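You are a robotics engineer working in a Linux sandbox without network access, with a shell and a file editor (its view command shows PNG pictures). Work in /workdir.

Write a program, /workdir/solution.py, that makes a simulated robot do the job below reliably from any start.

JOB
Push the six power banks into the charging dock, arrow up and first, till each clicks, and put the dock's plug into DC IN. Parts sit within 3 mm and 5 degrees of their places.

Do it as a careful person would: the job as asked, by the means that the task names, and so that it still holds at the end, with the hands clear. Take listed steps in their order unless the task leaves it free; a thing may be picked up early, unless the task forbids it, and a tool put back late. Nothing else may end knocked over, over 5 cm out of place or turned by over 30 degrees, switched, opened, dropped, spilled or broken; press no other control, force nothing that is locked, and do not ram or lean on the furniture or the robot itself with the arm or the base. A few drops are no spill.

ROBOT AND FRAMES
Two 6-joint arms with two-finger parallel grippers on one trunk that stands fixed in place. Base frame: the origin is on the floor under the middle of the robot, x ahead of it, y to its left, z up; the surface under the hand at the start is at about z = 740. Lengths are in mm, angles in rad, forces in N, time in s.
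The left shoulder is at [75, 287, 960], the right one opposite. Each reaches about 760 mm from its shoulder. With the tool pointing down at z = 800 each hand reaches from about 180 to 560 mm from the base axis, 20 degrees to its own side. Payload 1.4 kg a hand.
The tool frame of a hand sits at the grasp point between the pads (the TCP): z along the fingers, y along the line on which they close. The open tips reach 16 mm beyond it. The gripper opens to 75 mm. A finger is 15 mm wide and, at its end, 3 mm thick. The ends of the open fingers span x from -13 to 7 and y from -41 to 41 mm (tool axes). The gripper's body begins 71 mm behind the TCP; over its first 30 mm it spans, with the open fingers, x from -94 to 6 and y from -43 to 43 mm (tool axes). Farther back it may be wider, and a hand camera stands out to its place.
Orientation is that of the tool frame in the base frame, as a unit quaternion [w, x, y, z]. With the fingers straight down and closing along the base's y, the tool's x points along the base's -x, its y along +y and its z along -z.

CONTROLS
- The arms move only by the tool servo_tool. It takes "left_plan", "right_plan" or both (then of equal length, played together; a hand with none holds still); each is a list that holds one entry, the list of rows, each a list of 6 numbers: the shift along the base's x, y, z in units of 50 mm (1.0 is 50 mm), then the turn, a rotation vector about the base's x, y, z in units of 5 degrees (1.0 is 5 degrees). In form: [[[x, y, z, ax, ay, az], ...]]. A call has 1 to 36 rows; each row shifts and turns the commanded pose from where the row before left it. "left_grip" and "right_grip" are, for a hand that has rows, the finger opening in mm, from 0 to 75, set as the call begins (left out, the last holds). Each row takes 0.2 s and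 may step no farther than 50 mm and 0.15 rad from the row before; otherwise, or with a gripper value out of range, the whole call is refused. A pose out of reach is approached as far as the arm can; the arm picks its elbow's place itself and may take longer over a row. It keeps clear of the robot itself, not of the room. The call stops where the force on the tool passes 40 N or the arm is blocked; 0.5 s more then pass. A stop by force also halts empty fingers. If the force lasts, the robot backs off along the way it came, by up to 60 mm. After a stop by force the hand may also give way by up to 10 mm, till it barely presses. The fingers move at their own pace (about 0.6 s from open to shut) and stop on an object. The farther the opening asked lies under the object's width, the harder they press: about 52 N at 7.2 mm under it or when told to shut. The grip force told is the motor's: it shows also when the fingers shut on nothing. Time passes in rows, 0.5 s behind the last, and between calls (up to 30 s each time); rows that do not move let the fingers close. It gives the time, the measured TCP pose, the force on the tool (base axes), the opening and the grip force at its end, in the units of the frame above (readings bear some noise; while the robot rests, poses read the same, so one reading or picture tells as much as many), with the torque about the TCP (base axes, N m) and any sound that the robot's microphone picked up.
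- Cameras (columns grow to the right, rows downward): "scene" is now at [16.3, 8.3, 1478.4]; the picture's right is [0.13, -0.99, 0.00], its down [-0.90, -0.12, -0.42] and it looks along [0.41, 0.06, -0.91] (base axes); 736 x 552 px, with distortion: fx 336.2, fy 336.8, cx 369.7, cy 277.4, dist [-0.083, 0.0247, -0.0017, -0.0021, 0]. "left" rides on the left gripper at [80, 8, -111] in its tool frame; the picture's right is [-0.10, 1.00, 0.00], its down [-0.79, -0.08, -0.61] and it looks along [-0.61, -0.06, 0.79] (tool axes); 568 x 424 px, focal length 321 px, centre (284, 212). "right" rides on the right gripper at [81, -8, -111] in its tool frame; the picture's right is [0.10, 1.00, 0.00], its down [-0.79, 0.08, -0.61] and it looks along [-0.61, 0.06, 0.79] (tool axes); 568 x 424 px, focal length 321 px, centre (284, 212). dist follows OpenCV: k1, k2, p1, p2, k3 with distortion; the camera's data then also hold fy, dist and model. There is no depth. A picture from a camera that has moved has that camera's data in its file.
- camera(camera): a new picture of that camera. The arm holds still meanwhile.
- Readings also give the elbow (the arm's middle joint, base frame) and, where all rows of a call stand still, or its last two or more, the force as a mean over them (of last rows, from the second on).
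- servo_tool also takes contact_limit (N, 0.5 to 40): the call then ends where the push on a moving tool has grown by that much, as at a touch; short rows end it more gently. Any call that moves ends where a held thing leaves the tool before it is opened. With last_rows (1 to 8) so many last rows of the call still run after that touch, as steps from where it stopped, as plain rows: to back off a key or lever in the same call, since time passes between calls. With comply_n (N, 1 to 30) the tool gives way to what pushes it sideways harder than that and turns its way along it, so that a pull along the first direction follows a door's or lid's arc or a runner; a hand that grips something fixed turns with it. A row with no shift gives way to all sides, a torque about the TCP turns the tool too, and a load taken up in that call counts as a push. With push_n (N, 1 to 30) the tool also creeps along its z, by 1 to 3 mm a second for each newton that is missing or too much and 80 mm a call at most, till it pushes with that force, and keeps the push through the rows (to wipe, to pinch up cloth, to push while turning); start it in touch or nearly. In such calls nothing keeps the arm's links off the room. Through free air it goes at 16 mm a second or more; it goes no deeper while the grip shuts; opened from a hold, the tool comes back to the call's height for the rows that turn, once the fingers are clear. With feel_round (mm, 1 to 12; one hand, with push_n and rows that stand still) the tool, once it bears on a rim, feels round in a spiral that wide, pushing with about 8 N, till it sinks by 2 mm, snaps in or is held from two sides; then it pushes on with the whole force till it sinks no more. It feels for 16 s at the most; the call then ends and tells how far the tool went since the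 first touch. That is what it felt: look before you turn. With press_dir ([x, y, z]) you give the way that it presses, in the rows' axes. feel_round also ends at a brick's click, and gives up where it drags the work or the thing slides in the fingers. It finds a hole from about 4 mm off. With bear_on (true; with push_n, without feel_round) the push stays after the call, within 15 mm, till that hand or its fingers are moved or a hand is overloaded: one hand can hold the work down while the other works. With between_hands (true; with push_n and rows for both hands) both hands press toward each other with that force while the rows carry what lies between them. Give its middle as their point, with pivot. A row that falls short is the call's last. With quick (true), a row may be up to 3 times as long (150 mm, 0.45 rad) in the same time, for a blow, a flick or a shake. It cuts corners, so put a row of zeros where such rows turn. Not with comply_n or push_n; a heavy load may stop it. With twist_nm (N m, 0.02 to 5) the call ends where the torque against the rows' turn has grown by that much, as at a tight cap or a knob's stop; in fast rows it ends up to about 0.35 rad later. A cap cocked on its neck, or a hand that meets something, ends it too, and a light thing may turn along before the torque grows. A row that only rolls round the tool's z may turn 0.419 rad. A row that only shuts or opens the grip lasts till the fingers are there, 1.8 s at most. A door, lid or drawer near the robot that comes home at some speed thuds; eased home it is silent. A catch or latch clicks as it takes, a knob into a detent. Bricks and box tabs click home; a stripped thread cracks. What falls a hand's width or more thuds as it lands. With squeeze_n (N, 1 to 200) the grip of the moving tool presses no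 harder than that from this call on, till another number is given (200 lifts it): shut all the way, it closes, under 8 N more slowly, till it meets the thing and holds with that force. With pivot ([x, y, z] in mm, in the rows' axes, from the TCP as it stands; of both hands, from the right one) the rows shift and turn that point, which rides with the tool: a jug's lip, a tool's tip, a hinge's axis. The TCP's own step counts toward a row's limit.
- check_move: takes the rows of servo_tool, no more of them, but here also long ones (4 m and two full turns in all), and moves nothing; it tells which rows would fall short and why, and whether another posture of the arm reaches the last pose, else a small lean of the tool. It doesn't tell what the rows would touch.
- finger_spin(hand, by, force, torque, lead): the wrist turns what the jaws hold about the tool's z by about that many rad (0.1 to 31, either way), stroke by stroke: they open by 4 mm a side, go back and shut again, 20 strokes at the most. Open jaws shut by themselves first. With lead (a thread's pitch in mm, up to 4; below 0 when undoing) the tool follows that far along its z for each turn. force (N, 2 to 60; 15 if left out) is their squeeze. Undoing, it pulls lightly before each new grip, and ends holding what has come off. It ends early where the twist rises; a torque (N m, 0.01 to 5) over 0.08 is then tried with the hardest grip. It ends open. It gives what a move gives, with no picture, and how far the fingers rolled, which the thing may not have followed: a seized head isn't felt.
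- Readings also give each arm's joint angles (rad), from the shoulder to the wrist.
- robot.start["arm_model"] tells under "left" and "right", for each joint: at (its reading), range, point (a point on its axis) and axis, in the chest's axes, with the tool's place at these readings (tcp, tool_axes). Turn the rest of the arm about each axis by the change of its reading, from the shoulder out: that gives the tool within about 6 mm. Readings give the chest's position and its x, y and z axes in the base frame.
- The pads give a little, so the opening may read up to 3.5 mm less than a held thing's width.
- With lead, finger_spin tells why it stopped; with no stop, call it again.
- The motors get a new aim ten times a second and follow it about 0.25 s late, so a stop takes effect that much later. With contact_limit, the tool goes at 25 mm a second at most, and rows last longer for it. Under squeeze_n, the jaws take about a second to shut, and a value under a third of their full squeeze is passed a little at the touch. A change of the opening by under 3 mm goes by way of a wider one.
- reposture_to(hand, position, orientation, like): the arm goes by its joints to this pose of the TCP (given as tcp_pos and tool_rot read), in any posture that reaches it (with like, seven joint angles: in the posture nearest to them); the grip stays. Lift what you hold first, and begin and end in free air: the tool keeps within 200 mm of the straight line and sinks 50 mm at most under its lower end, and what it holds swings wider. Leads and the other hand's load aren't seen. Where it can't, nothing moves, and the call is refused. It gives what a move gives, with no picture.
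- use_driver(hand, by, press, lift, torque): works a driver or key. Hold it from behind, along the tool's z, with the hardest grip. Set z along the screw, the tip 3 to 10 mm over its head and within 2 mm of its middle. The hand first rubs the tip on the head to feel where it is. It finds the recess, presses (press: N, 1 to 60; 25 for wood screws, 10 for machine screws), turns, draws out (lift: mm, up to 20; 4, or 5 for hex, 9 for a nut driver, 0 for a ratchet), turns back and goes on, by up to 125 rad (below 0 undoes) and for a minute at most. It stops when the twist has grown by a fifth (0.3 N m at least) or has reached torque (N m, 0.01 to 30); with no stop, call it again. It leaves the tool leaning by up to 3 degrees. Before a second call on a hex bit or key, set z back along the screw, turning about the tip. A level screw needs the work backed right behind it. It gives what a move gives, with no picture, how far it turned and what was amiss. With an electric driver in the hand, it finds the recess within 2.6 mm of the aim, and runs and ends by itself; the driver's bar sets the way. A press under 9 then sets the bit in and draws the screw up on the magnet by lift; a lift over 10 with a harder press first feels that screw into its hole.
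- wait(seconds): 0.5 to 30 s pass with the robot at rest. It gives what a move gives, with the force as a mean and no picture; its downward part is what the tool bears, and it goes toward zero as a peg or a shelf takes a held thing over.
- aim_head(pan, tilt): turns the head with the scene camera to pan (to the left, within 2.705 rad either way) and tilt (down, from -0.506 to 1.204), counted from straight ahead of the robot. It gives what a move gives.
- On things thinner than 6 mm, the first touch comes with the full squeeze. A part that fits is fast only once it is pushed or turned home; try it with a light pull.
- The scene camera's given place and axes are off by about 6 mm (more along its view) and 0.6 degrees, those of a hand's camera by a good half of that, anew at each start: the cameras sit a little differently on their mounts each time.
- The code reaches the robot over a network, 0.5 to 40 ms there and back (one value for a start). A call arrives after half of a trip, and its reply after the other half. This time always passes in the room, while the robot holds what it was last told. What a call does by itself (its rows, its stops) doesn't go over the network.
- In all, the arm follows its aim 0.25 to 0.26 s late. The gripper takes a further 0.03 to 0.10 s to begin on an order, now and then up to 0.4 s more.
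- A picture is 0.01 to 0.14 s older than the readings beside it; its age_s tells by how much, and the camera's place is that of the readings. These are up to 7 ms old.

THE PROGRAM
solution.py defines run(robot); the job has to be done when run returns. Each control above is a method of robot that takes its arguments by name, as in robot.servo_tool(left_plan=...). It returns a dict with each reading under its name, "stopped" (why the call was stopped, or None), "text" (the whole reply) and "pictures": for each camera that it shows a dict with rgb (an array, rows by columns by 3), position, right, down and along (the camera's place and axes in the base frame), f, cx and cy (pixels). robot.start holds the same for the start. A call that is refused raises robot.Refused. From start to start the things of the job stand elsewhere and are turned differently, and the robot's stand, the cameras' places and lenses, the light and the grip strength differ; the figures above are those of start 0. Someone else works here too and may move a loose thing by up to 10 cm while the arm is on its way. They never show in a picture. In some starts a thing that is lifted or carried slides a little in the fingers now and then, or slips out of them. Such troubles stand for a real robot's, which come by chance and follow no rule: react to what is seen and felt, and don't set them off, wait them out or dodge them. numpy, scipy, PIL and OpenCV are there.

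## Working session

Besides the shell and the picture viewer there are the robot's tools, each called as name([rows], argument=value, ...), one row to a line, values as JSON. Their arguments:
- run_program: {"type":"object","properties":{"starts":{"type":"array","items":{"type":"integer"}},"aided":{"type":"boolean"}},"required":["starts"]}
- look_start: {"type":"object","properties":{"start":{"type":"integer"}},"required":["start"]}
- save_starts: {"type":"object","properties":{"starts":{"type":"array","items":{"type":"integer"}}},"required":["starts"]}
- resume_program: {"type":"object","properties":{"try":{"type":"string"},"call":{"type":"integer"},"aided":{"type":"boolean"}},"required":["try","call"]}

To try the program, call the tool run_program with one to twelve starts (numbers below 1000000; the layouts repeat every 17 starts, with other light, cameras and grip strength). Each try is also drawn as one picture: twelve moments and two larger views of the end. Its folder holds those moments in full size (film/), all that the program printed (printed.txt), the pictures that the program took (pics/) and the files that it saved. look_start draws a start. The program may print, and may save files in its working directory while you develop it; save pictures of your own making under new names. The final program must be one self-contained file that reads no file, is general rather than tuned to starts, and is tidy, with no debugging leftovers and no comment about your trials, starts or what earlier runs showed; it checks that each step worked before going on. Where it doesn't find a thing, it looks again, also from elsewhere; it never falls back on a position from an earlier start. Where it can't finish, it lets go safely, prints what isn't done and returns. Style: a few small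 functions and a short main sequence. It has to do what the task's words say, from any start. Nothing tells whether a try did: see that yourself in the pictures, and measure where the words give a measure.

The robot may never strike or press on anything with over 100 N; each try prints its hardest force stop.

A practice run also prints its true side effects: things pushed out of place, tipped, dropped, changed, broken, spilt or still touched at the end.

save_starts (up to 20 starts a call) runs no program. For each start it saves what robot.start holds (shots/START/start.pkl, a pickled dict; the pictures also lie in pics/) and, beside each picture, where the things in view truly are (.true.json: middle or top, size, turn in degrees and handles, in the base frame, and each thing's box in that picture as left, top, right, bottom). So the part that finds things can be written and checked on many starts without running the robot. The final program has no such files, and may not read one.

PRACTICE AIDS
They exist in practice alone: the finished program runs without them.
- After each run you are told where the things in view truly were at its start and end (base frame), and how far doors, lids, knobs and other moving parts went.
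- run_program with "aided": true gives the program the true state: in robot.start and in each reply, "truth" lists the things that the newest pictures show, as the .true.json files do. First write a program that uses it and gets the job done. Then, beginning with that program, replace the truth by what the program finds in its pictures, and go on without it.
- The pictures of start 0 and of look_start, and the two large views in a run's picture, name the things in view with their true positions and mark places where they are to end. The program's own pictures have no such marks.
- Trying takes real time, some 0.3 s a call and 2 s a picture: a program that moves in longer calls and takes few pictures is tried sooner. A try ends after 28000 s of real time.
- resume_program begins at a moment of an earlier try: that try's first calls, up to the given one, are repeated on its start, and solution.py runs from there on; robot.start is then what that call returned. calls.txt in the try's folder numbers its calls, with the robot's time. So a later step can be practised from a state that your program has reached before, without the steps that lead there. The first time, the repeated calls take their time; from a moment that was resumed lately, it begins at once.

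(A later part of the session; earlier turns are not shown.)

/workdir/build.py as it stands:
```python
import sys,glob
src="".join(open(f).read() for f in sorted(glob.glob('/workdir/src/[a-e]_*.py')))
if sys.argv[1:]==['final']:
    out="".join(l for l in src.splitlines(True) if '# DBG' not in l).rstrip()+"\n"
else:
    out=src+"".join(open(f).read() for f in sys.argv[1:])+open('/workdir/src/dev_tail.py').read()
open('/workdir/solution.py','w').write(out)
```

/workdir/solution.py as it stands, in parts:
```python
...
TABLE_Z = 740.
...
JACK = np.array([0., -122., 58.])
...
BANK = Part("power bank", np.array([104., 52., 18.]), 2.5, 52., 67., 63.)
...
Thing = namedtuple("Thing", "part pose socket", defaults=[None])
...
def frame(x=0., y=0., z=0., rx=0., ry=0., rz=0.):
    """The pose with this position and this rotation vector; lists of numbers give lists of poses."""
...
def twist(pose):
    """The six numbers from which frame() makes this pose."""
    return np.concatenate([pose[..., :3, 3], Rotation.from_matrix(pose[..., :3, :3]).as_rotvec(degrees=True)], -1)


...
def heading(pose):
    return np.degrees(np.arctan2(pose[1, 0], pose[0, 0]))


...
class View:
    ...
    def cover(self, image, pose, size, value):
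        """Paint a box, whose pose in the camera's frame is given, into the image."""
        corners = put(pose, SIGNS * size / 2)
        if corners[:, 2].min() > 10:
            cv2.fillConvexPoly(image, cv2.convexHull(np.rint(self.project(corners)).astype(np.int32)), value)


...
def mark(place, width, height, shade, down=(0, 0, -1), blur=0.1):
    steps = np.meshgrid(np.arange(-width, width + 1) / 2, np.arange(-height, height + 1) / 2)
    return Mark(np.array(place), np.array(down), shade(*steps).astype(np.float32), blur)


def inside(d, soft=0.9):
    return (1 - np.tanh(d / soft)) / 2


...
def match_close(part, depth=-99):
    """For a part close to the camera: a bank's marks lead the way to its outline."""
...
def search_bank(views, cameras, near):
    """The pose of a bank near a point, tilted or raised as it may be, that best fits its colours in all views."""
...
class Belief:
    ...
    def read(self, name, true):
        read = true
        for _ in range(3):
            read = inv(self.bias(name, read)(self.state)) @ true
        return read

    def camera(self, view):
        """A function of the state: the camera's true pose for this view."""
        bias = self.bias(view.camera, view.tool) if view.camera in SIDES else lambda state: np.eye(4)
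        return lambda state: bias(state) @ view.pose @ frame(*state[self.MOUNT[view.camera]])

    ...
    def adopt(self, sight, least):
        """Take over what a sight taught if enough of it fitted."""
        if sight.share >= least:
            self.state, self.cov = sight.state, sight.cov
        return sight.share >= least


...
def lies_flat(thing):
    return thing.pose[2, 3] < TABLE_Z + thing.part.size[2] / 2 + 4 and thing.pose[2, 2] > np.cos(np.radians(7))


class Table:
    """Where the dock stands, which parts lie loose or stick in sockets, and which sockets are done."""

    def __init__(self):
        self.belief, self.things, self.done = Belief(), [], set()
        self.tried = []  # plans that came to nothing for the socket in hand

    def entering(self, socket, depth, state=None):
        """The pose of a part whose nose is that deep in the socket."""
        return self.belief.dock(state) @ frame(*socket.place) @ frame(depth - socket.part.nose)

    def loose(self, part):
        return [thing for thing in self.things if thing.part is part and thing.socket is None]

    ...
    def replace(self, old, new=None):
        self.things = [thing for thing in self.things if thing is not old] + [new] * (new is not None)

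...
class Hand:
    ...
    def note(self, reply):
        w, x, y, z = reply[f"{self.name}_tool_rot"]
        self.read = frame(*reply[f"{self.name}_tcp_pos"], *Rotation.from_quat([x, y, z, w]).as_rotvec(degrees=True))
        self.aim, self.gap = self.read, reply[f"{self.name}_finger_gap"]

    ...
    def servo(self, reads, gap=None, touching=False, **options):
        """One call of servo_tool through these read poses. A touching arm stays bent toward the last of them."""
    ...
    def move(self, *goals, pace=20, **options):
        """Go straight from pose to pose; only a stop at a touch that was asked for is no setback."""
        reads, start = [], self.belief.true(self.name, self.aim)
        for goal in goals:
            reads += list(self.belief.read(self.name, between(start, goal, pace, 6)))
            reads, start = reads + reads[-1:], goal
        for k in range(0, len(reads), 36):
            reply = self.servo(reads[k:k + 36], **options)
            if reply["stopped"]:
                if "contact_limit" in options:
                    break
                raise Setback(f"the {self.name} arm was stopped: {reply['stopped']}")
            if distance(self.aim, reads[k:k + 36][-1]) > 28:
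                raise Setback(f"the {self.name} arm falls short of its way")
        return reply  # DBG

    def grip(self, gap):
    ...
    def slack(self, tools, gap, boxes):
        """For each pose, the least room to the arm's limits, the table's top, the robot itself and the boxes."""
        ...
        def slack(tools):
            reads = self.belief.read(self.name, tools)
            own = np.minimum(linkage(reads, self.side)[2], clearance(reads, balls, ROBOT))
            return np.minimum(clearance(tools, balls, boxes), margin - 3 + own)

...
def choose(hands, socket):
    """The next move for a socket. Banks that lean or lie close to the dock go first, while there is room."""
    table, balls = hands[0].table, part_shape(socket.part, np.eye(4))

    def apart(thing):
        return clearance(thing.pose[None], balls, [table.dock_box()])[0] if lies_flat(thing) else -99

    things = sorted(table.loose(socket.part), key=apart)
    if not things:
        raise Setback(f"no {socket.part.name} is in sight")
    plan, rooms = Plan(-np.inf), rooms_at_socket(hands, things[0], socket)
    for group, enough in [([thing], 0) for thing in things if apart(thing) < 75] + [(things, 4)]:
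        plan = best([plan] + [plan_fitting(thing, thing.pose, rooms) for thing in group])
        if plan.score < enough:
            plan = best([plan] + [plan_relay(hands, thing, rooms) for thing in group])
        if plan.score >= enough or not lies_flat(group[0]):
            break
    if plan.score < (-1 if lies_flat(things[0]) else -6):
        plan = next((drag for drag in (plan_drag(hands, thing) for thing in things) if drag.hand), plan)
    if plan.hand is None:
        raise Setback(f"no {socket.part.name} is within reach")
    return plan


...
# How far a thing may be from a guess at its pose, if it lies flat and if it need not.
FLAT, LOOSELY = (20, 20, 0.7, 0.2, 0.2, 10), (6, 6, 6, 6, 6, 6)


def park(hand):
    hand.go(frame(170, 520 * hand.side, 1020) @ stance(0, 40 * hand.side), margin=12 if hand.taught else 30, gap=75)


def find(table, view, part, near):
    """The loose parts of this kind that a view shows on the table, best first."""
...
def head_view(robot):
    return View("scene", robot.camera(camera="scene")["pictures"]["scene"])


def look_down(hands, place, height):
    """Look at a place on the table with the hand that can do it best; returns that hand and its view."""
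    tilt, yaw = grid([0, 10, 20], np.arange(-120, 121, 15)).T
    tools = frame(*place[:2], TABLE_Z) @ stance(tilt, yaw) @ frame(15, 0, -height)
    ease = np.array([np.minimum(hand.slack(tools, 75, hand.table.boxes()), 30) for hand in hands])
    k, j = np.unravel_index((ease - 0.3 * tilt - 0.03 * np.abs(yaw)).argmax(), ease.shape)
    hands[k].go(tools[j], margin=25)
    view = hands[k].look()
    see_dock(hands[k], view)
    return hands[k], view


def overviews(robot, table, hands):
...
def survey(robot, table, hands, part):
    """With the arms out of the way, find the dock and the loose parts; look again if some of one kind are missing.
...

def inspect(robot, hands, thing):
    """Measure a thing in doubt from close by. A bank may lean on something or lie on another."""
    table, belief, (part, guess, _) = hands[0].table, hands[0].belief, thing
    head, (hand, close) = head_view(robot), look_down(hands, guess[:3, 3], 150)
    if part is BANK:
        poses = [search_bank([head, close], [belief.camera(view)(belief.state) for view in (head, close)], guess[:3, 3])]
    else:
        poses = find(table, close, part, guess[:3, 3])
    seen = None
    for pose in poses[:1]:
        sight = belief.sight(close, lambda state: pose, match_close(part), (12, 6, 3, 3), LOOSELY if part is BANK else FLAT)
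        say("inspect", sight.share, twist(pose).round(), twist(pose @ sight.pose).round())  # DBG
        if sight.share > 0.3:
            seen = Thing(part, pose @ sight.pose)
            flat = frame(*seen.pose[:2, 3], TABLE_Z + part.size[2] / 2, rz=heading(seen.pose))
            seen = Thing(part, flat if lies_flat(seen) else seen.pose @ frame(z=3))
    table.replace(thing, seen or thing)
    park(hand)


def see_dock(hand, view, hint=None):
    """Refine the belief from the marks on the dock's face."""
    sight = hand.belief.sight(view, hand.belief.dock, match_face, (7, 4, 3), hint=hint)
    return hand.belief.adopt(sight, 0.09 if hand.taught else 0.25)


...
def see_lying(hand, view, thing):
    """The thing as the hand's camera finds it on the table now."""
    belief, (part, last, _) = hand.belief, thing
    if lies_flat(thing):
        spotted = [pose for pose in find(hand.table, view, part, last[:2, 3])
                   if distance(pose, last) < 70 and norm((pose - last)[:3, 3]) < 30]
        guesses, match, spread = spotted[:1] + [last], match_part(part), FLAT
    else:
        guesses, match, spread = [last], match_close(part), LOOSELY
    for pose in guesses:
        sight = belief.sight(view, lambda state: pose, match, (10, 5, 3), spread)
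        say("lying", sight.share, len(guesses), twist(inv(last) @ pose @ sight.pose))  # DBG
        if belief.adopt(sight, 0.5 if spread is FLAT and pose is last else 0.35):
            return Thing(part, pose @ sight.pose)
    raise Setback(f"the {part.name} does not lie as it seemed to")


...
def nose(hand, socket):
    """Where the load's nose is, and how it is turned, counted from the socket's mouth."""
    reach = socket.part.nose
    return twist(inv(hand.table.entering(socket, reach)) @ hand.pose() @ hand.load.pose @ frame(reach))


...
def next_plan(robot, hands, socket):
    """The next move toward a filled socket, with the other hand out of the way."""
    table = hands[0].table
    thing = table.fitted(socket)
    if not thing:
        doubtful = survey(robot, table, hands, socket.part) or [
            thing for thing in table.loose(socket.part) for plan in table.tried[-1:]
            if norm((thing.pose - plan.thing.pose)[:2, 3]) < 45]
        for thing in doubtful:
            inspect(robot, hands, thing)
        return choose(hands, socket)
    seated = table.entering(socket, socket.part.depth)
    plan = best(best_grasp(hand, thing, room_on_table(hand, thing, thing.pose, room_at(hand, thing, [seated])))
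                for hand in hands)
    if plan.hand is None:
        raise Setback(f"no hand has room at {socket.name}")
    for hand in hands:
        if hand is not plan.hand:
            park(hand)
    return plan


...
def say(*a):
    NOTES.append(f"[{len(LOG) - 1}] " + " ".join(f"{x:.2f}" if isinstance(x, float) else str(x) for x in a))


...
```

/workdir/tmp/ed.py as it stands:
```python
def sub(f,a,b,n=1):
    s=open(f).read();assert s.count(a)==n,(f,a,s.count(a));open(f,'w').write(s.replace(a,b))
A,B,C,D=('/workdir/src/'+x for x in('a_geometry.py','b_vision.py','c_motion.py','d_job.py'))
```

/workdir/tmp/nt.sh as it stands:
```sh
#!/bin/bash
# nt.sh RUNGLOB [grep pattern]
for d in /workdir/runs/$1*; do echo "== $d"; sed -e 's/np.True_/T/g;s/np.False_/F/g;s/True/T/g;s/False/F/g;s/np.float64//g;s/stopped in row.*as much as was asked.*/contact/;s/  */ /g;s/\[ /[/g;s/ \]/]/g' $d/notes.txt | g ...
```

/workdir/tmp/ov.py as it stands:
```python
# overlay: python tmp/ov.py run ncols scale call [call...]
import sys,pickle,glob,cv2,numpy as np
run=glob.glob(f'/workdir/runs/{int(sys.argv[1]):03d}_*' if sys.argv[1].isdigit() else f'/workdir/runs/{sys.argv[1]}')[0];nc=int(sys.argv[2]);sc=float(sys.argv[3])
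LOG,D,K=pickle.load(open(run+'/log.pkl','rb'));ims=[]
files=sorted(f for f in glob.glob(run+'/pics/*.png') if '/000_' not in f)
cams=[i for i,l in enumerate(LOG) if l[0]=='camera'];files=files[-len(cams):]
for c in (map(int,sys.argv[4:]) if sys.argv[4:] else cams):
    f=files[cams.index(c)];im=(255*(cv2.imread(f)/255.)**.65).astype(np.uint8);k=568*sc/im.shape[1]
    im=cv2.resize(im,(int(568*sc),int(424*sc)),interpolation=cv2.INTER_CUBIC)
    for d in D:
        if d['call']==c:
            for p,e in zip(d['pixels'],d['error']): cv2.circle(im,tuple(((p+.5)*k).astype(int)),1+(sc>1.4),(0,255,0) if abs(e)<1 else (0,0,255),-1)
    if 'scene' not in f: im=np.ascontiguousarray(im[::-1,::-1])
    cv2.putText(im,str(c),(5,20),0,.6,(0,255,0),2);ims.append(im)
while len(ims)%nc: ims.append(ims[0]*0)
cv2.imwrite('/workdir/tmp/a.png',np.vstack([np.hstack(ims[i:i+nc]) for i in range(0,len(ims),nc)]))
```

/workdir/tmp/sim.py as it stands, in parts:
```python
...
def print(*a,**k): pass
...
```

View /workdir/tmp/a.png

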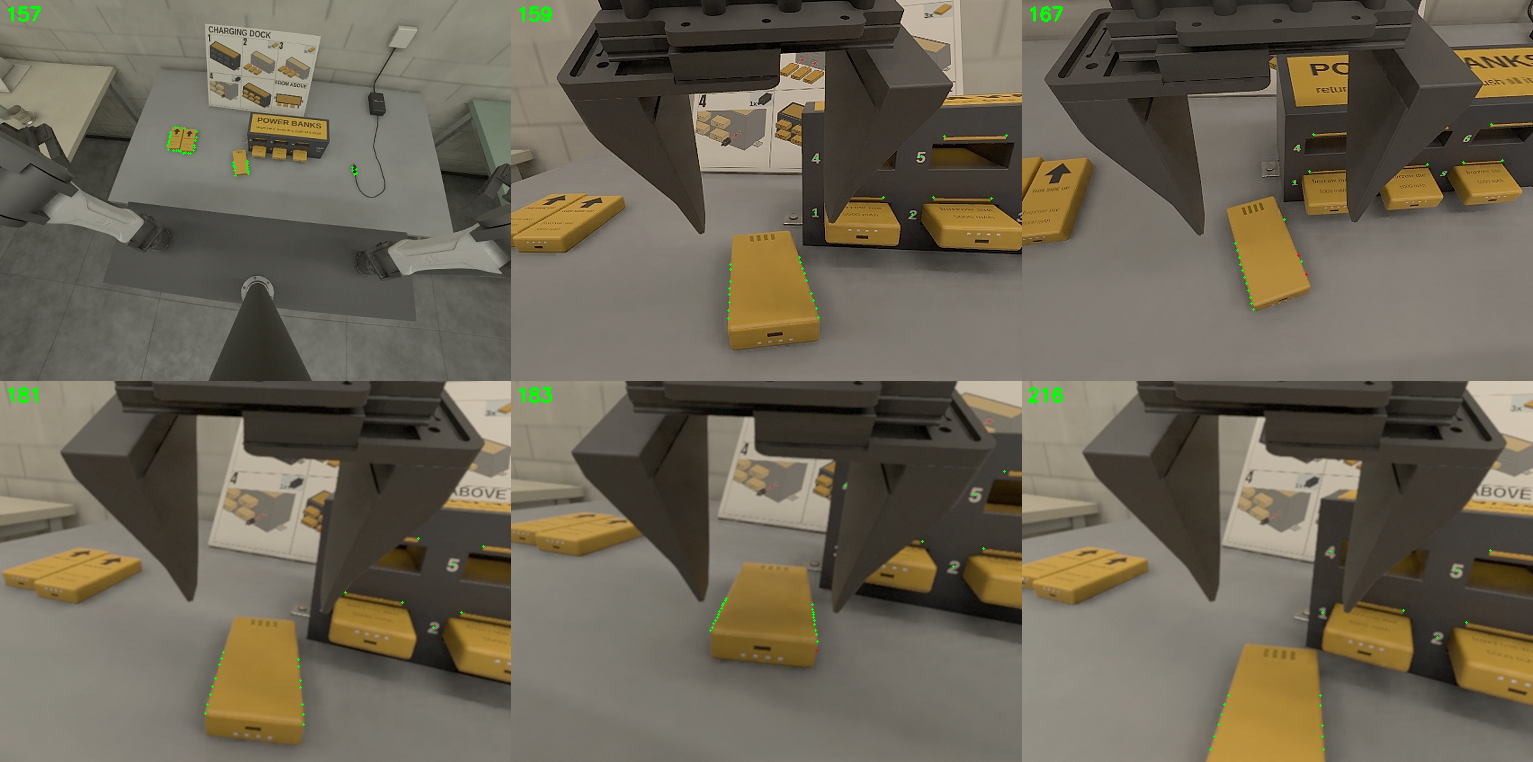

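```bash
cd /workdir && tmp/nt.sh 023_start62 "PLAN|SETBACK|INJECT|inspect|lying|patches \[a|survey|touch|dragged" 150 | sed -n '8,200p' | awk '{print}' | head -110
```

```text
[37] PLAN slot 2 right 10.95 [369. -87. 84.] grasp [-35. 0. 3. 0. -42. 0.] F
[39] lying 0.74 2 [0.87 -1.72 0.02 0. -0.03 1.72]
[41] lying 0.87 2 [1.07 -0.31 0.45 -0.02 0.18 0.06]
[47] INJECT other [358. 307. 802. -0. 1. 87.]
[48] SETBACK advance dropped on purpose 
[53] patches [array([414., 273., 153.])]
[53] survey {'power bank': 5, 'plug': 1} [[318, -290, -80], [290, 67, 9], [595, 264, -21], [364, 302, 95], [473, -387, -6], [414, 273, 153]]
[56] inspect 0.52 [396. 280. 743. -3. -2. -39.] [395. 280. 741. -1. -2. -39.]
[57] PLAN slot 2 left 10.95 [318. -290. -80.] grasp [-35. 0. 3. 0. -42. 0.] F
[59] lying 0.97 2 [5.81 -3.01 0.21 -0.03 -0.03 -0.41]
[61] lying 0.84 2 [0.62 -0.62 0.02 0.03 0.06 -0.07]
[79] patches [array([414., 274., 140.])]
[79] survey {'power bank': 4, 'plug': 1} [[291, 67, 9], [595, 264, -23], [364, 303, 95], [472, -386, -6], [414, 274, 140]]
[82] inspect 0.57 [395. 280. 745. -3. -3. -39.] [394. 280. 742. -1. -2. -39.]
[83] PLAN slot 3 left 10.95 [595. 264. -23.] grasp [-35. 0. 3. 0. -42. 0.] F
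[85] lying 0.80 2 [0.61 0.33 -0.45 0.02 -0.02 -1.1]
[87] lying 0.00 1 [0. 0. 0. -0. 0. 0.]
[87] SETBACK advance the power bank does not lie as it seemed to 
[92] survey {'power bank': 4, 'plug': 1} [[292, 67, 9], [585, 328, -17], [363, 303, 94], [416, 262, -38], [472, -387, -6]]
[92] PLAN slot 3 left 9.45 [585. 328. -17.] grasp [-35. 0. 3. 0. -42. 0.] F
[94] lying 0.84 2 [0.52 0.62 -0.35 0.02 -0.01 -2.4]
[96] lying 0.87 2 [-0.24 -1.5 0.23 0.01 0.05 -0.08]
[119] survey {'power bank': 3, 'plug': 1} [[292, 67, 9], [364, 303, 95], [417, 263, -38], [472, -387, -6]]
[119] PLAN slot 4 left 6.51 [417. 263. -38.] grasp [0. 0. 3. 0. -35. 0.] F
[121] lying 0.36 1 [10.22 -2.06 -0.2 0. 0. -0.5]
[121] SETBACK advance the power bank does not lie as it seemed to 
[126] patches [array([414., 274., 141.])]
[126] survey {'power bank': 3, 'plug': 1} [[292, 67, 9], [364, 303, 95], [472, -387, -6], [414, 274, 141]]
[129] inspect 0.53 [395. 279. 746. -2. -1. -38.] [394. 280. 743. -1. -2. -39.]
[130] PLAN slot 4 right 6 [292. 67. 9.] grasp [-20. 0. -0. 0. 0. 0.] [370. 80. 1.]
[132] lying 0.91 2 [-1.46 -2.18 0.14 -0. -0.03 0.45]
[134] lying 0.92 2 [-1.02 1.02 0.1 0. -0. 0.15]
[147] patches [array([415., 273., 153.])]
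[147] survey {'power bank': 3, 'plug': 1} [[371, 81, 1], [365, 303, 96], [472, -387, -6], [415, 273, 153]]
[150] inspect 0.51 [396. 279. 744. -3. -2. -39.] [395. 280. 743. -2. -2. -40.]
[151] PLAN slot 4 right 11.40 [371. 81. 1.] grasp [-40. 0. 2. 0. -28. 0.] F
[153] lying 0.92 2 [-1.38 -2.14 -0.1 -0.01 0.01 0.58]
[155] lying 0.92 2 [0.63 -0. 0.29 -0.02 0.02 -0.]
[161] INJECT front [400. 5. 823. -0. 0. 1.]
[162] SETBACK advance dropped on purpose 
[167] patches [array([414., 273., 153.])]
[167] survey {'power bank': 3, 'plug': 1} [[400, 72, 39], [363, 302, 95], [472, -387, -6], [414, 273, 153]]
[170] inspect 0.55 [397. 279. 742. -3. -3. -38.] [396. 279. 742. -1. -2. -39.]
[171] PLAN slot 4 left 11.25 [400. 72. 39.] grasp [-40. 0. 3. 0. -32. 0.] F
[173] lying 0.85 2 [-1.06 0.38 -0.24 -0. 0.07 1.89]
[175] lying 0.88 2 [0.22 -0.18 0.11 -0.02 0.02 0.08]
[195] patches [array([414., 260., 90.])]
[195] survey {'power bank': 2, 'plug': 1} [[364, 303, 96], [472, -387, -6], [414, 260, 90]]
[198] inspect 0.51 [396. 277. 746. -5. -10. -42.] [396. 277. 743. -1. -3. -39.]
[199] PLAN slot 5 left 6 [396. 277. -39.] grasp [30. 0. 3. 0. -32. 0.] [368. 115. 1.]
[201] lying 0.63 1 [-0.96 -1.86 -0.27 0.01 0.01 0.98]
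[203] lying 0.53 1 [1.17 0.22 0.02 0. -0. -0.13]
[216] survey {'power bank': 2, 'plug': 1} [[331, 103, 137], [388, 115, 3], [472, -387, -6]]
[216] PLAN slot 5 left 6 [388. 115. 3.] grasp [20. 0. 2. 0. -28. 0.] [331. -26. 26.]
[218] lying 0.26 2 [30.61 -2.28 -0.17 0. -0. -1.8]
[218] lying 0.31 2 [9.92 -1.64 -0.16 0. 0. -1.79]
[218] SETBACK advance the power bank does not lie as it seemed to 
[223] patches [array([379., 127., 180.])]
[223] survey {'power bank': 2, 'plug': 1} [[331, 103, 137], [472, -387, -6], [379, 127, 180]]
[226] inspect 0.48 [364. 112. 757. -2. 13. 6.] [364. 114. 750. 0. 0. 2.]
[227] PLAN slot 5 right 0.96 [331. 103. 137.] grasp [30. 0. 3. 49. -0. 173.] [290. 8. -49.]
[229] lying 0.00 1 [0. 0. 0. 0. 0. -0.]
[229] SETBACK advance the power bank does not lie as it seemed to 
[234] patches [array([381., 129., 180.])]
[234] survey {'power bank': 2, 'plug': 1} [[333, 105, 133], [473, -385, -6], [381, 129, 180]]
[237] inspect 0.49 [366. 113. 755. -5. 14. 5.] [365. 115. 748. -1. -0. 2.]
[238] PLAN slot 5 left -1.91 [333. 105. 133.] grasp [30. 0. 2. 44. -0. 175.] [290. 10. 26.]
[240] lying 0.00 1 [0. 0. 0. 0. -0. -0.]
[240] SETBACK advance the power bank does not lie as it seemed to 
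[245] patches [array([380., 130., 180.])]
[245] survey {'power bank': 2, 'plug': 1} [[332, 106, 135], [473, -384, -6], [380, 130, 180]]
[248] inspect 0.51 [365. 114. 755. -4. 14. 5.] [365. 115. 747. -0. -0. 2.]
[249] PLAN slot 5 right -3.37 [365. 115. 2.] grasp [30. 0. 7. -8. -31. 2.] [330. -24. 2.]
[251] lying 0.63 1 [0.3 0.09 -0.26 -0. 0.01 0.21]
[253] lying 0.58 1 [-0.83 1.25 -0.17 -0.01 0.01 -0.07]
[266] patches [array([342., -9., 180.])]
[266] survey {'power bank': 2, 'plug': 1} [[298, -38, 134], [474, -384, -6], [342, -9, 180]]
[269] inspect 0.28 [294. -40. 751. 4. 20. 129.] [292. -39. 762. -3. 14. 133.]
[270] PLAN slot 5 right 5.45 [342. -9. 180.] grasp [-35. 0. 3. 49. -0. 173.] [327. 116. -23.]
[272] lying 0.00 1 [0. 0. 0. 0. 0. 0.]
[272] SETBACK advance the power bank does not lie as it seemed to 
[277] survey {'power bank': 2, 'plug': 1} [[298, -38, 134], [352, -23, 2], [473, -383, -6]]
[280] inspect 0.54 [335. -26. 746. -0. 14. 5.] [332. -25. 748. -1. -1. 2.]
[281] PLAN slot 5 left -15.65 [332. -25. 2.] drag [-1. 2. 15. -18. -32. -58.] [367. -61. 2.]
[283] touch [2.46 -2.56 15.28 73.63 127.51 -23.35]
[284] dragged [1.88 -2.46 13.65 74.28 127.73 -23.84]
[288] patches [array([363., -29., 180.])]
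[288] survey {'power bank': 2, 'plug': 1} [[314, -52, 130], [474, -384, -6], [363, -29, 180]]
[291] inspect 0.24 [313. -52. 753. -17. -19. 126.] [307. -55. 759. -22. -15. 133.]
[292] PLAN slot 5 left 4.14 [363. -29. 180.] grasp [-28. 0. 3. 59. -0. 170.] [367. 82. 52.]
[294] lying 0.00 1 [0. 0. 0. 0. 0. 0.]
[294] SETBACK advance the power bank does not lie as it seemed to 
[299] patches [array([361., -30., 180.])]
[299] survey {'power bank': 2, 'plug': 1} [[314, -52, 130], [473, -384, -6], [361, -30, 180]]
[302] inspect 0.35 [308. -55. 752. 7. 16. 124.] [306. -53. 766. -3. 8. 129.]
[303] PLAN slot 5 right 7.55 [306. -52. 129.] grasp [-40. 0. 7. -8. -31. 2.] F
[305] lying 0.74 1 [0.8 1.99 -0.73 -3.55 -4.64 0.99]
[307] lying 0.79 1 [-0.05 -0.64 -0.17 -0.92 -0.18 -0.27]
[331] survey {'power bank': 1, 'plug': 1} [[348, -43, -3], [473, -384, -6]]
[331] PLAN slot 6 right 9.65 [348. -43. -3.] grasp [-10. 0. 3. 0. -32. 0.] F
[333] lying 0.93 2 [-1.21 -1.66 -0.14 0. 0.01 0.3]
[335] lying 0.90 2 [0.39 0.48 0.57 0.01 0.11 -0.04]
[341] INJECT front [396. -148. 823. -0. 0. 2.]
[342] SETBACK advance dropped on purpose 
[347] survey {'power bank': 1, 'plug': 1} [[390, -154, -16], [473, -384, -6]]
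[347] PLAN slot 6 left 11.30 [390. -154. -16.] grasp [-35. 0. 3. 0. -38. 0.] F
[349] lying 0.18 1 [4.49 0.71 0.02 0.03 -0. -0.31]
[349] SETBACK advance the power bank does not lie as it seemed to 
[354] survey {'power bank': 1, 'plug': 1} [[389, -154, -16], [473, -383, -6]]
[357] inspect 0.67 [390. -152. 757. 14. -29. -12.] [383. -152. 772. 3. -26. -13.]
```

```bash
cd /workdir && cp -r src tmp/src_bak4 && python build.py final && awk 'length>120{print FILENAME": "FNR": "length": "$0}' solution.py; python -m pyflakes solution.py 2>&1 | head; wc solution.py; grep -n "reply" solution.py
```

```text
solution.py: 342: 127: FACE_MARKS = [mark(JACK - [0.7, 0, 0], 14, 18, lambda r, d: inside(np.hypot(r, d) - 7.5) - 1.5 * inside(np.hypot(r, d) - 3.5)),
solution.py: 878: 123:             room = np.min([hand.slack(pose @ tools, 0, boxes) for pose in (frame(z=45) @ way[0], way[0], way[-1])], axis=0)
solution.py: 1008: 121:         poses = [search_bank([head, close], [belief.camera(view)(belief.state) for view in (head, close)], guess[:3, 3])]
solution.py: 1013: 124:         sight = belief.sight(close, lambda state: pose, match_close(part), (12, 6, 3, 3), LOOSELY if part is BANK else FLAT)
solution.py: 1082: 123:         return depth, hand.belief.sight(view, lambda state: table.entering(socket, depth, state), match_close(part, depth),
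python3.13: No module named pyflakes
 1375  8354 65163 solution.py
651:    def note(self, reply):
652:        w, x, y, z = reply[f"{self.name}_tool_rot"]
653:        self.read = frame(*reply[f"{self.name}_tcp_pos"], *Rotation.from_quat([x, y, z, w]).as_rotvec(degrees=True))
654:        self.aim, self.gap = self.read, reply[f"{self.name}_finger_gap"]
674:        before, reply = self.read, self.robot.servo_tool(**{f"{self.name}_plan": [rows]}, **options)
675:        self.note(reply)
676:        if touching and not reply["stopped"]:
679:        self.clicked |= "snap" in str(reply.get("heard"))
682:        return reply
691:            reply = self.servo(reads[k:k + 36], **options)
692:            if reply["stopped"]:
695:                raise Setback(f"the {self.name} arm was stopped: {reply['stopped']}")
1192:    reply = hand.move(*poses, touching=depths[-1] > 0, **options)
1205:    reply = hand.servo(hand.belief.read(hand.name, tools), touching=True, contact_limit=28)
```

```bash
cd /workdir && tmp/nt.sh 023_start61 "PLAN|SETBACK|INJECT|inspect|lying|survey|touch|dragged" 150 | tail -32;  tmp/nt.sh 023_start62 "PLAN|SETBACK|INJECT|inspect|lying|survey|touch|dragged" 150 | tail -24
```

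```text
[219] lying 0.92 2 [2.4 0.2 -0.02 -0.01 0.05 0.48]
[221] lying 0.92 2 [0.29 -0.08 0.23 0.01 0. -0.04]
[238] survey {'power bank': 0, 'plug': 1} [[448, -259, -5]]
[238] PLAN DC IN right 12.17 [448. -259. -5.] grasp [-6. 0. 5. 0. -38. 0.] F
[240] lying 0.79 2 [-2.34 -2.31 0.31 -0. -0. 1.93]
[242] lying 0.75 2 [-2.44 -0.55 -0.19 -0.01 0. -0.29]
[248] INJECT front [403. -120. 799. -0. 0. 0.]
[249] SETBACK advance dropped on purpose 
[254] survey {'power bank': 0, 'plug': 1} [[413, -136, 24]]
[254] PLAN DC IN right 8.88 [413. -136. 24.] grasp [-6. 0. 5. 0. -42. 0.] F
[256] lying 0.50 1 [5.89 -0.69 0.02 -0. 0. -1.57]
[256] SETBACK advance the plug does not lie as it seemed to 
[261] survey {'power bank': 0, 'plug': 1} [[420, -133, 23]]
[264] inspect 0.43 [496. -205. 747. 0. 0. 156.] [507. -213. 747. 0. -0. 146.]
[265] PLAN DC IN right 6 [507. -213. 146.] grasp [-3. 0. 4. 33. -0. 177.] [357. -174. -50.]
[267] lying 0.00 1 [0. 0. 0. 0. 0. 0.]
[267] SETBACK advance the plug does not lie as it seemed to 
[272] survey {'power bank': 0, 'plug': 1} [[414, -135, 24]]
[272] PLAN DC IN left 6.62 [414. -135. 24.] grasp [-6. 0. 8. -8. -42. 3.] F
[274] lying 0.64 1 [4.31 -0.48 0.13 -0. -0. -4.1]
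[276] lying 0.42 1 [4.91 0.21 0.03 -0. 0. 0.11]
[276] SETBACK advance the plug does not lie as it seemed to 
[281] survey {'power bank': 0, 'plug': 1} []
[284] survey {'power bank': 0, 'plug': 1} [[413, -140, 24]]
[287] inspect 0.36 [489. -208. 747. 0. 0. 156.] [494. -212. 747. -0. -0. 144.]
[288] PLAN DC IN right 3.70 [494. -212. 144.] grasp [0. 0. 4. 22. -0. 179.] [356. -174. -50.]
[290] lying 0.00 1 [0. 0. 0. 0. 0. 0.]
[290] SETBACK advance the plug does not lie as it seemed to 
[295] survey {'power bank': 0, 'plug': 1} [[415, -135, 23]]
[295] PLAN DC IN left 3.12 [415. -135. 23.] grasp [-6. 0. 8. -8. -42. 3.] F
[297] lying 0.60 1 [1.85 -0.26 0.2 -0. -0. -3.51]
[299] lying 0.52 1 [4.93 0.16 0.09 0. 0. 0.31]
[393] INJECT front [421. -213. 799. -0. 0. 2.]
[394] SETBACK advance dropped on purpose 
[399] survey {'power bank': 0, 'plug': 1} [[439, -208, 30]]
[399] PLAN DC IN right 0.94 [439. -208. 30.] grasp [-6. 0. 8. -8. -42. 3.] F
[401] lying 0.55 1 [-1.23 -0.79 0.18 0. -0. -0.7]
[403] lying 0.44 1 [2.22 -0.14 0.08 0. 0. 0.18]
[403] SETBACK advance the plug does not lie as it seemed to 
[408] survey {'power bank': 0, 'plug': 1} [[439, -208, 30]]
[411] inspect 0.37 [513. -282. 747. 0. 0. 156.] [519. -287. 747. 0. 0. 143.]
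[412] PLAN DC IN right 4.46 [519. -287. 143.] grasp [-6. 0. 3. 11. -0. 180.] [376. -233. -48.]
[414] lying 0.00 1 [0. 0. 0. 0. 0. 0.]
[414] SETBACK advance the plug does not lie as it seemed to 
[419] survey {'power bank': 0, 'plug': 1} [[440, -208, 30]]
[419] PLAN DC IN right 25.62 [440. -208. 30.] drag [-3. -1. 12. 12. -21. -119.] [390. -208. 30.]
[421] touch [-1.35 -0.81 4.98 140.29 80.68 14.56]
[422] dragged [36.54 -20.67 2.81 135.52 74.67 21.1]
[426] survey {'power bank': 0, 'plug': 1} [[437, -208, 30]]
[426] PLAN DC IN right 28.36 [437. -208. 30.] drag [-3. -1. 12. 12. -21. -119.] [387. -208. 30.]
[428] touch [1.47 -1.51 4.98 140.41 81.02 14.24]
[429] dragged [39.02 -21.28 2.96 135.34 75.07 20.85]
[433] survey {'power bank': 0, 'plug': 1} [[436, -207, 30]]
[433] PLAN DC IN right -0.70 [436. -207. 30.] grasp [-6. 0. 8. -8. -42. 3.] F
[435] lying 0.58 1 [-1.15 -1.19 0.26 -0. -0. -0.1]
[437] lying 0.59 1 [1.94 0.59 0.17 0. 0. 1.2]
```

```bash
cd /workdir && python tmp/ov.py 023_start61 3 0.9 256 264 276 && cp tmp/a.png tmp/b.png && python tmp/ov.py 023_start62 3 0.9 403 411 437 && python -c "
import cv2,numpy as np
a=cv2.imread('tmp/b.png');b=cv2.imread('tmp/a.png');cv2.imwrite('tmp/a.png',np.vstack([a,b]))"
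```

```text
(no output)
```

View /workdir/tmp/a.png

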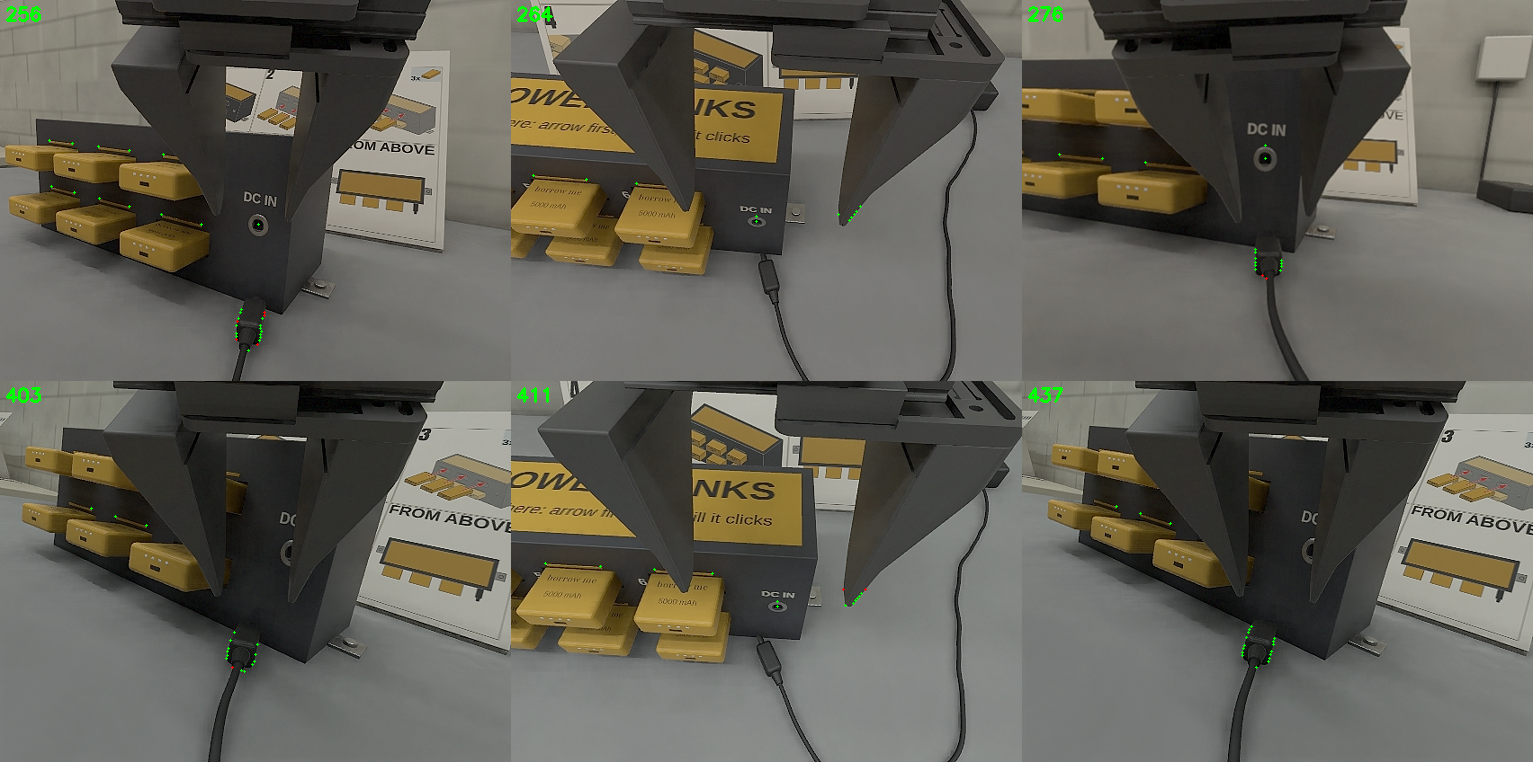

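```bash
cd /workdir && cat > tmp/e50.py <<'EOF'
exec(open('tmp/ed.py').read())
sub(B,'''FACE_MARKS = [mark(JACK - [0.7, 0, 0], 14, 18, lambda r, d: inside(np.hypot(r, d) - 7.5) - 1.5 * inside(np.hypot(r, d) - 3.5)),
''','''def jack_shade(right, down):
    return inside(np.hypot(right, down) - 7.5) - 1.5 * inside(np.hypot(right, down) - 3.5)


# The jack and its rim, the slots' numbers and the ends of their strips; a bank's arrow and its port.
FACE_MARKS = [mark(JACK - [0.7, 0, 0], 14, 18, jack_shade),
''')
sub(C,'''            room = np.min([hand.slack(pose @ tools, 0, boxes) for pose in (frame(z=45) @ way[0], way[0], way[-1])], axis=0)
''','''            room = np.min([hand.slack(p @ tools, 0, boxes) for p in (frame(z=45) @ way[0], way[0], way[-1])], axis=0)
''')
sub(C,'''        return reply  # DBG
''','')
sub(C,'''        self.note(reply)
        if touching''','''        self.note(reply)
        self.reply = reply  # DBG
        if touching''')
sub(D,'''    reply = hand.move(*poses, touching=depths[-1] > 0, **options)
    say("slide", depths, nose(hand, socket), reply[hand.name + "_ft_force"])  # DBG''','''    hand.move(*poses, touching=depths[-1] > 0, **options)
    say("slide", depths, nose(hand, socket), hand.reply[hand.name + "_ft_force"])  # DBG''')
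sub(D,'''    reply = hand.servo(hand.belief.read(hand.name, tools), touching=True, contact_limit=28)
    say("press", force, nose(hand, socket), reply[hand.name + "_ft_force"], (reply["stopped"] or "")[:18])  # DBG''','''    hand.servo(hand.belief.read(hand.name, tools), touching=True, contact_limit=28)
    say("press", force, nose(hand, socket), hand.reply[hand.name + "_ft_force"], (hand.reply["stopped"] or "")[:18])  # DBG''')
sub(D,'''    see_dock(hands[k], view)
    return hands[k], view
''','''    see_dock(hands[k], view)
    view.cover(view.grey, inv(view.pose) @ view.tool @ FINGERS_BOX[0], FINGERS_BOX[1], 1.)
    return hands[k], view
''')
sub(D,'''FLAT, LOOSELY = (20, 20, 0.7, 0.2, 0.2, 10), (6, 6, 6, 6, 6, 6)
''','''FLAT, LOOSELY = (20, 20, 0.7, 0.2, 0.2, 10), (6, 6, 6, 6, 6, 6)
FINGERS_BOX = (frame(-43, 0, -26), np.array([108., 134., 92.]))  # dark like the plug, so painted out in its search
''')
s=open(D).read()
a=s.index('def inspect(');b=s.index('def see_dock(')
s=s[:a]+'''def inspect(robot, hands, thing):
    """Measure a thing in doubt from close by. A bank may lean on something or lie on another."""
    table, belief, (part, guess, _) = hands[0].table, hands[0].belief, thing
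    head, (hand, close) = head_view(robot), look_down(hands, guess[:3, 3], 150)
    if part is BANK:
        cameras = [belief.camera(view)(belief.state) for view in (head, close)]
        poses, spread = [search_bank([head, close], cameras, guess[:3, 3])], LOOSELY
    else:
        poses, spread = find(table, close, part, guess[:3, 3]), FLAT
    for pose in poses:
        sight = belief.sight(close, lambda state: pose, match_close(part), (12, 6, 3, 3), spread)
        say("inspect", sight.share, twist(pose).round(), twist(pose @ sight.pose).round())  # DBG
        seen = Thing(part, pose @ sight.pose)
        if sight.share > 0.3 and apart(seen, thing) < 40:
            flat = frame(*seen.pose[:2, 3], TABLE_Z + part.size[2] / 2, rz=heading(seen.pose))
            table.replace(thing, Thing(part, flat if lies_flat(seen) else seen.pose @ frame(z=3)))
            break
    park(hand)


'''+s[b:]
open(D,'w').write(s)
sub(C,'''class Table:
''','''def apart(thing, other):
    return norm((thing.pose - other.pose)[:2, 3])


class Table:
''')
sub(C,'''    def apart(thing):
        return clearance''','''    def from_dock(thing):
        return clearance''')
sub(C,'key=apart)','key=from_dock)')
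sub(C,'if apart(thing) < 75]','if from_dock(thing) < 75]')
sub(D,'''        doubtful = survey(robot, table, hands, socket.part) or [
            thing for thing in table.loose(socket.part) for plan in table.tried[-1:]
            if norm((thing.pose - plan.thing.pose)[:2, 3]) < 45]
        for thing in doubtful:
            inspect(robot, hands, thing)
''','''        doubts = survey(robot, table, hands, socket.part) + [plan.thing for plan in table.tried[-1:]]
        for thing in table.loose(socket.part):
            if any(apart(thing, doubt) < 60 for doubt in doubts):
                inspect(robot, hands, thing)
''')
sub(D,'''        if belief.adopt(sight, 0.5 if spread is FLAT and pose is last else 0.35):''','''        if belief.adopt(sight, 0.5 if part is BANK and spread is FLAT and pose is last else 0.35):''')
sub(D,'''        return depth, hand.belief.sight(view, lambda state: table.entering(socket, depth, state), match_close(part, depth),
                                        (10, 5, 3), (6, 0.4, 1, 0.3, 1.2, 0.4))''','''        return depth, hand.belief.sight(view, lambda state: table.entering(socket, depth, state),
                                        match_close(part, depth), (10, 5, 3), (6, 0.4, 1, 0.3, 1.2, 0.4))''')
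EOF
python tmp/e50.py && python build.py final && awk 'length>120{print FILENAME": "FNR": "length": "$0}' solution.py; python - <<'EOF'
import ast,re
src=open('/workdir/solution.py').read()
t=ast.parse(src)
names=[]
for n in ast.walk(t):
    if isinstance(n,(ast.FunctionDef,ast.ClassDef)): names.append(n.name)
    if isinstance(n,ast.Name) and isinstance(n.ctx,ast.Store): names.append(n.id)
    if isinstance(n,ast.arg): names.append(n.arg)
    if isinstance(n,ast.alias): names.append(n.asname or n.name)
for n in sorted(set(names)):
    if len(re.findall(r'\b'+re.escape(n)+r'\b',src))<2: print('unused',n)
print([w for w in ('say(','DEBUG','traceback','DBG') if w in src])
EOF
cat tmp/t36.py | head -40
```

```text
unused run
[]
import sys,glob,pickle,types
exec("".join(open(f).read() for f in sorted(glob.glob('/workdir/src/[a-d]_*.py'))))
np.set_printoptions(precision=1,suppress=True,linewidth=200);DEBUG=[];N=[];say=lambda *a:N.append(f'{a[1]:.2f}/{a[2]}')
for f in sorted(glob.glob('/workdir/tmp/lying_*.pkl')):
    o=[]
    for r in pickle.load(open(f,'rb')):
        t=Table();t.belief.first_dock,t.belief.state,t.belief.cov=r['dock'],r['state'],r['cov'];P={p.name:p for p in(BANK,PLUG)}
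        t.things=[Thing(P[a],b,next((s for s in SOCKETS if s.name==c),None)) for a,b,c in r['things']]
        h=types.SimpleNamespace(belief=t.belief,table=t);N.clear();th=Thing(P[r['thing'][0]],r['thing'][1])
        try: p=see_lying(h,View(r['name'],r['pic'],r['read']),th).pose
        except Setback as e: p=None
        if r['res'] is None or p is None or distance(p,r['res'])>1: o.append(f"{r['c']}:{','.join(N)} old {r['res'] is not None} new {None if p is None else twist(inv(th.pose)@p)[[0,1,5]]}")
    print(f[-18:],o)
```

```bash
cd /workdir && timeout 500 python tmp/sim.py 1 3 2>&1 | tail -5; python build.py
```

```text
  File "<string>", line 1384, in fill
  File "<string>", line 1370, in attempt
  File "<string>", line 1330, in advance
  File "<string>", line 1297, in next_plan
TypeError: unsupported operand type(s) for +: 'NoneType' and 'list'
```

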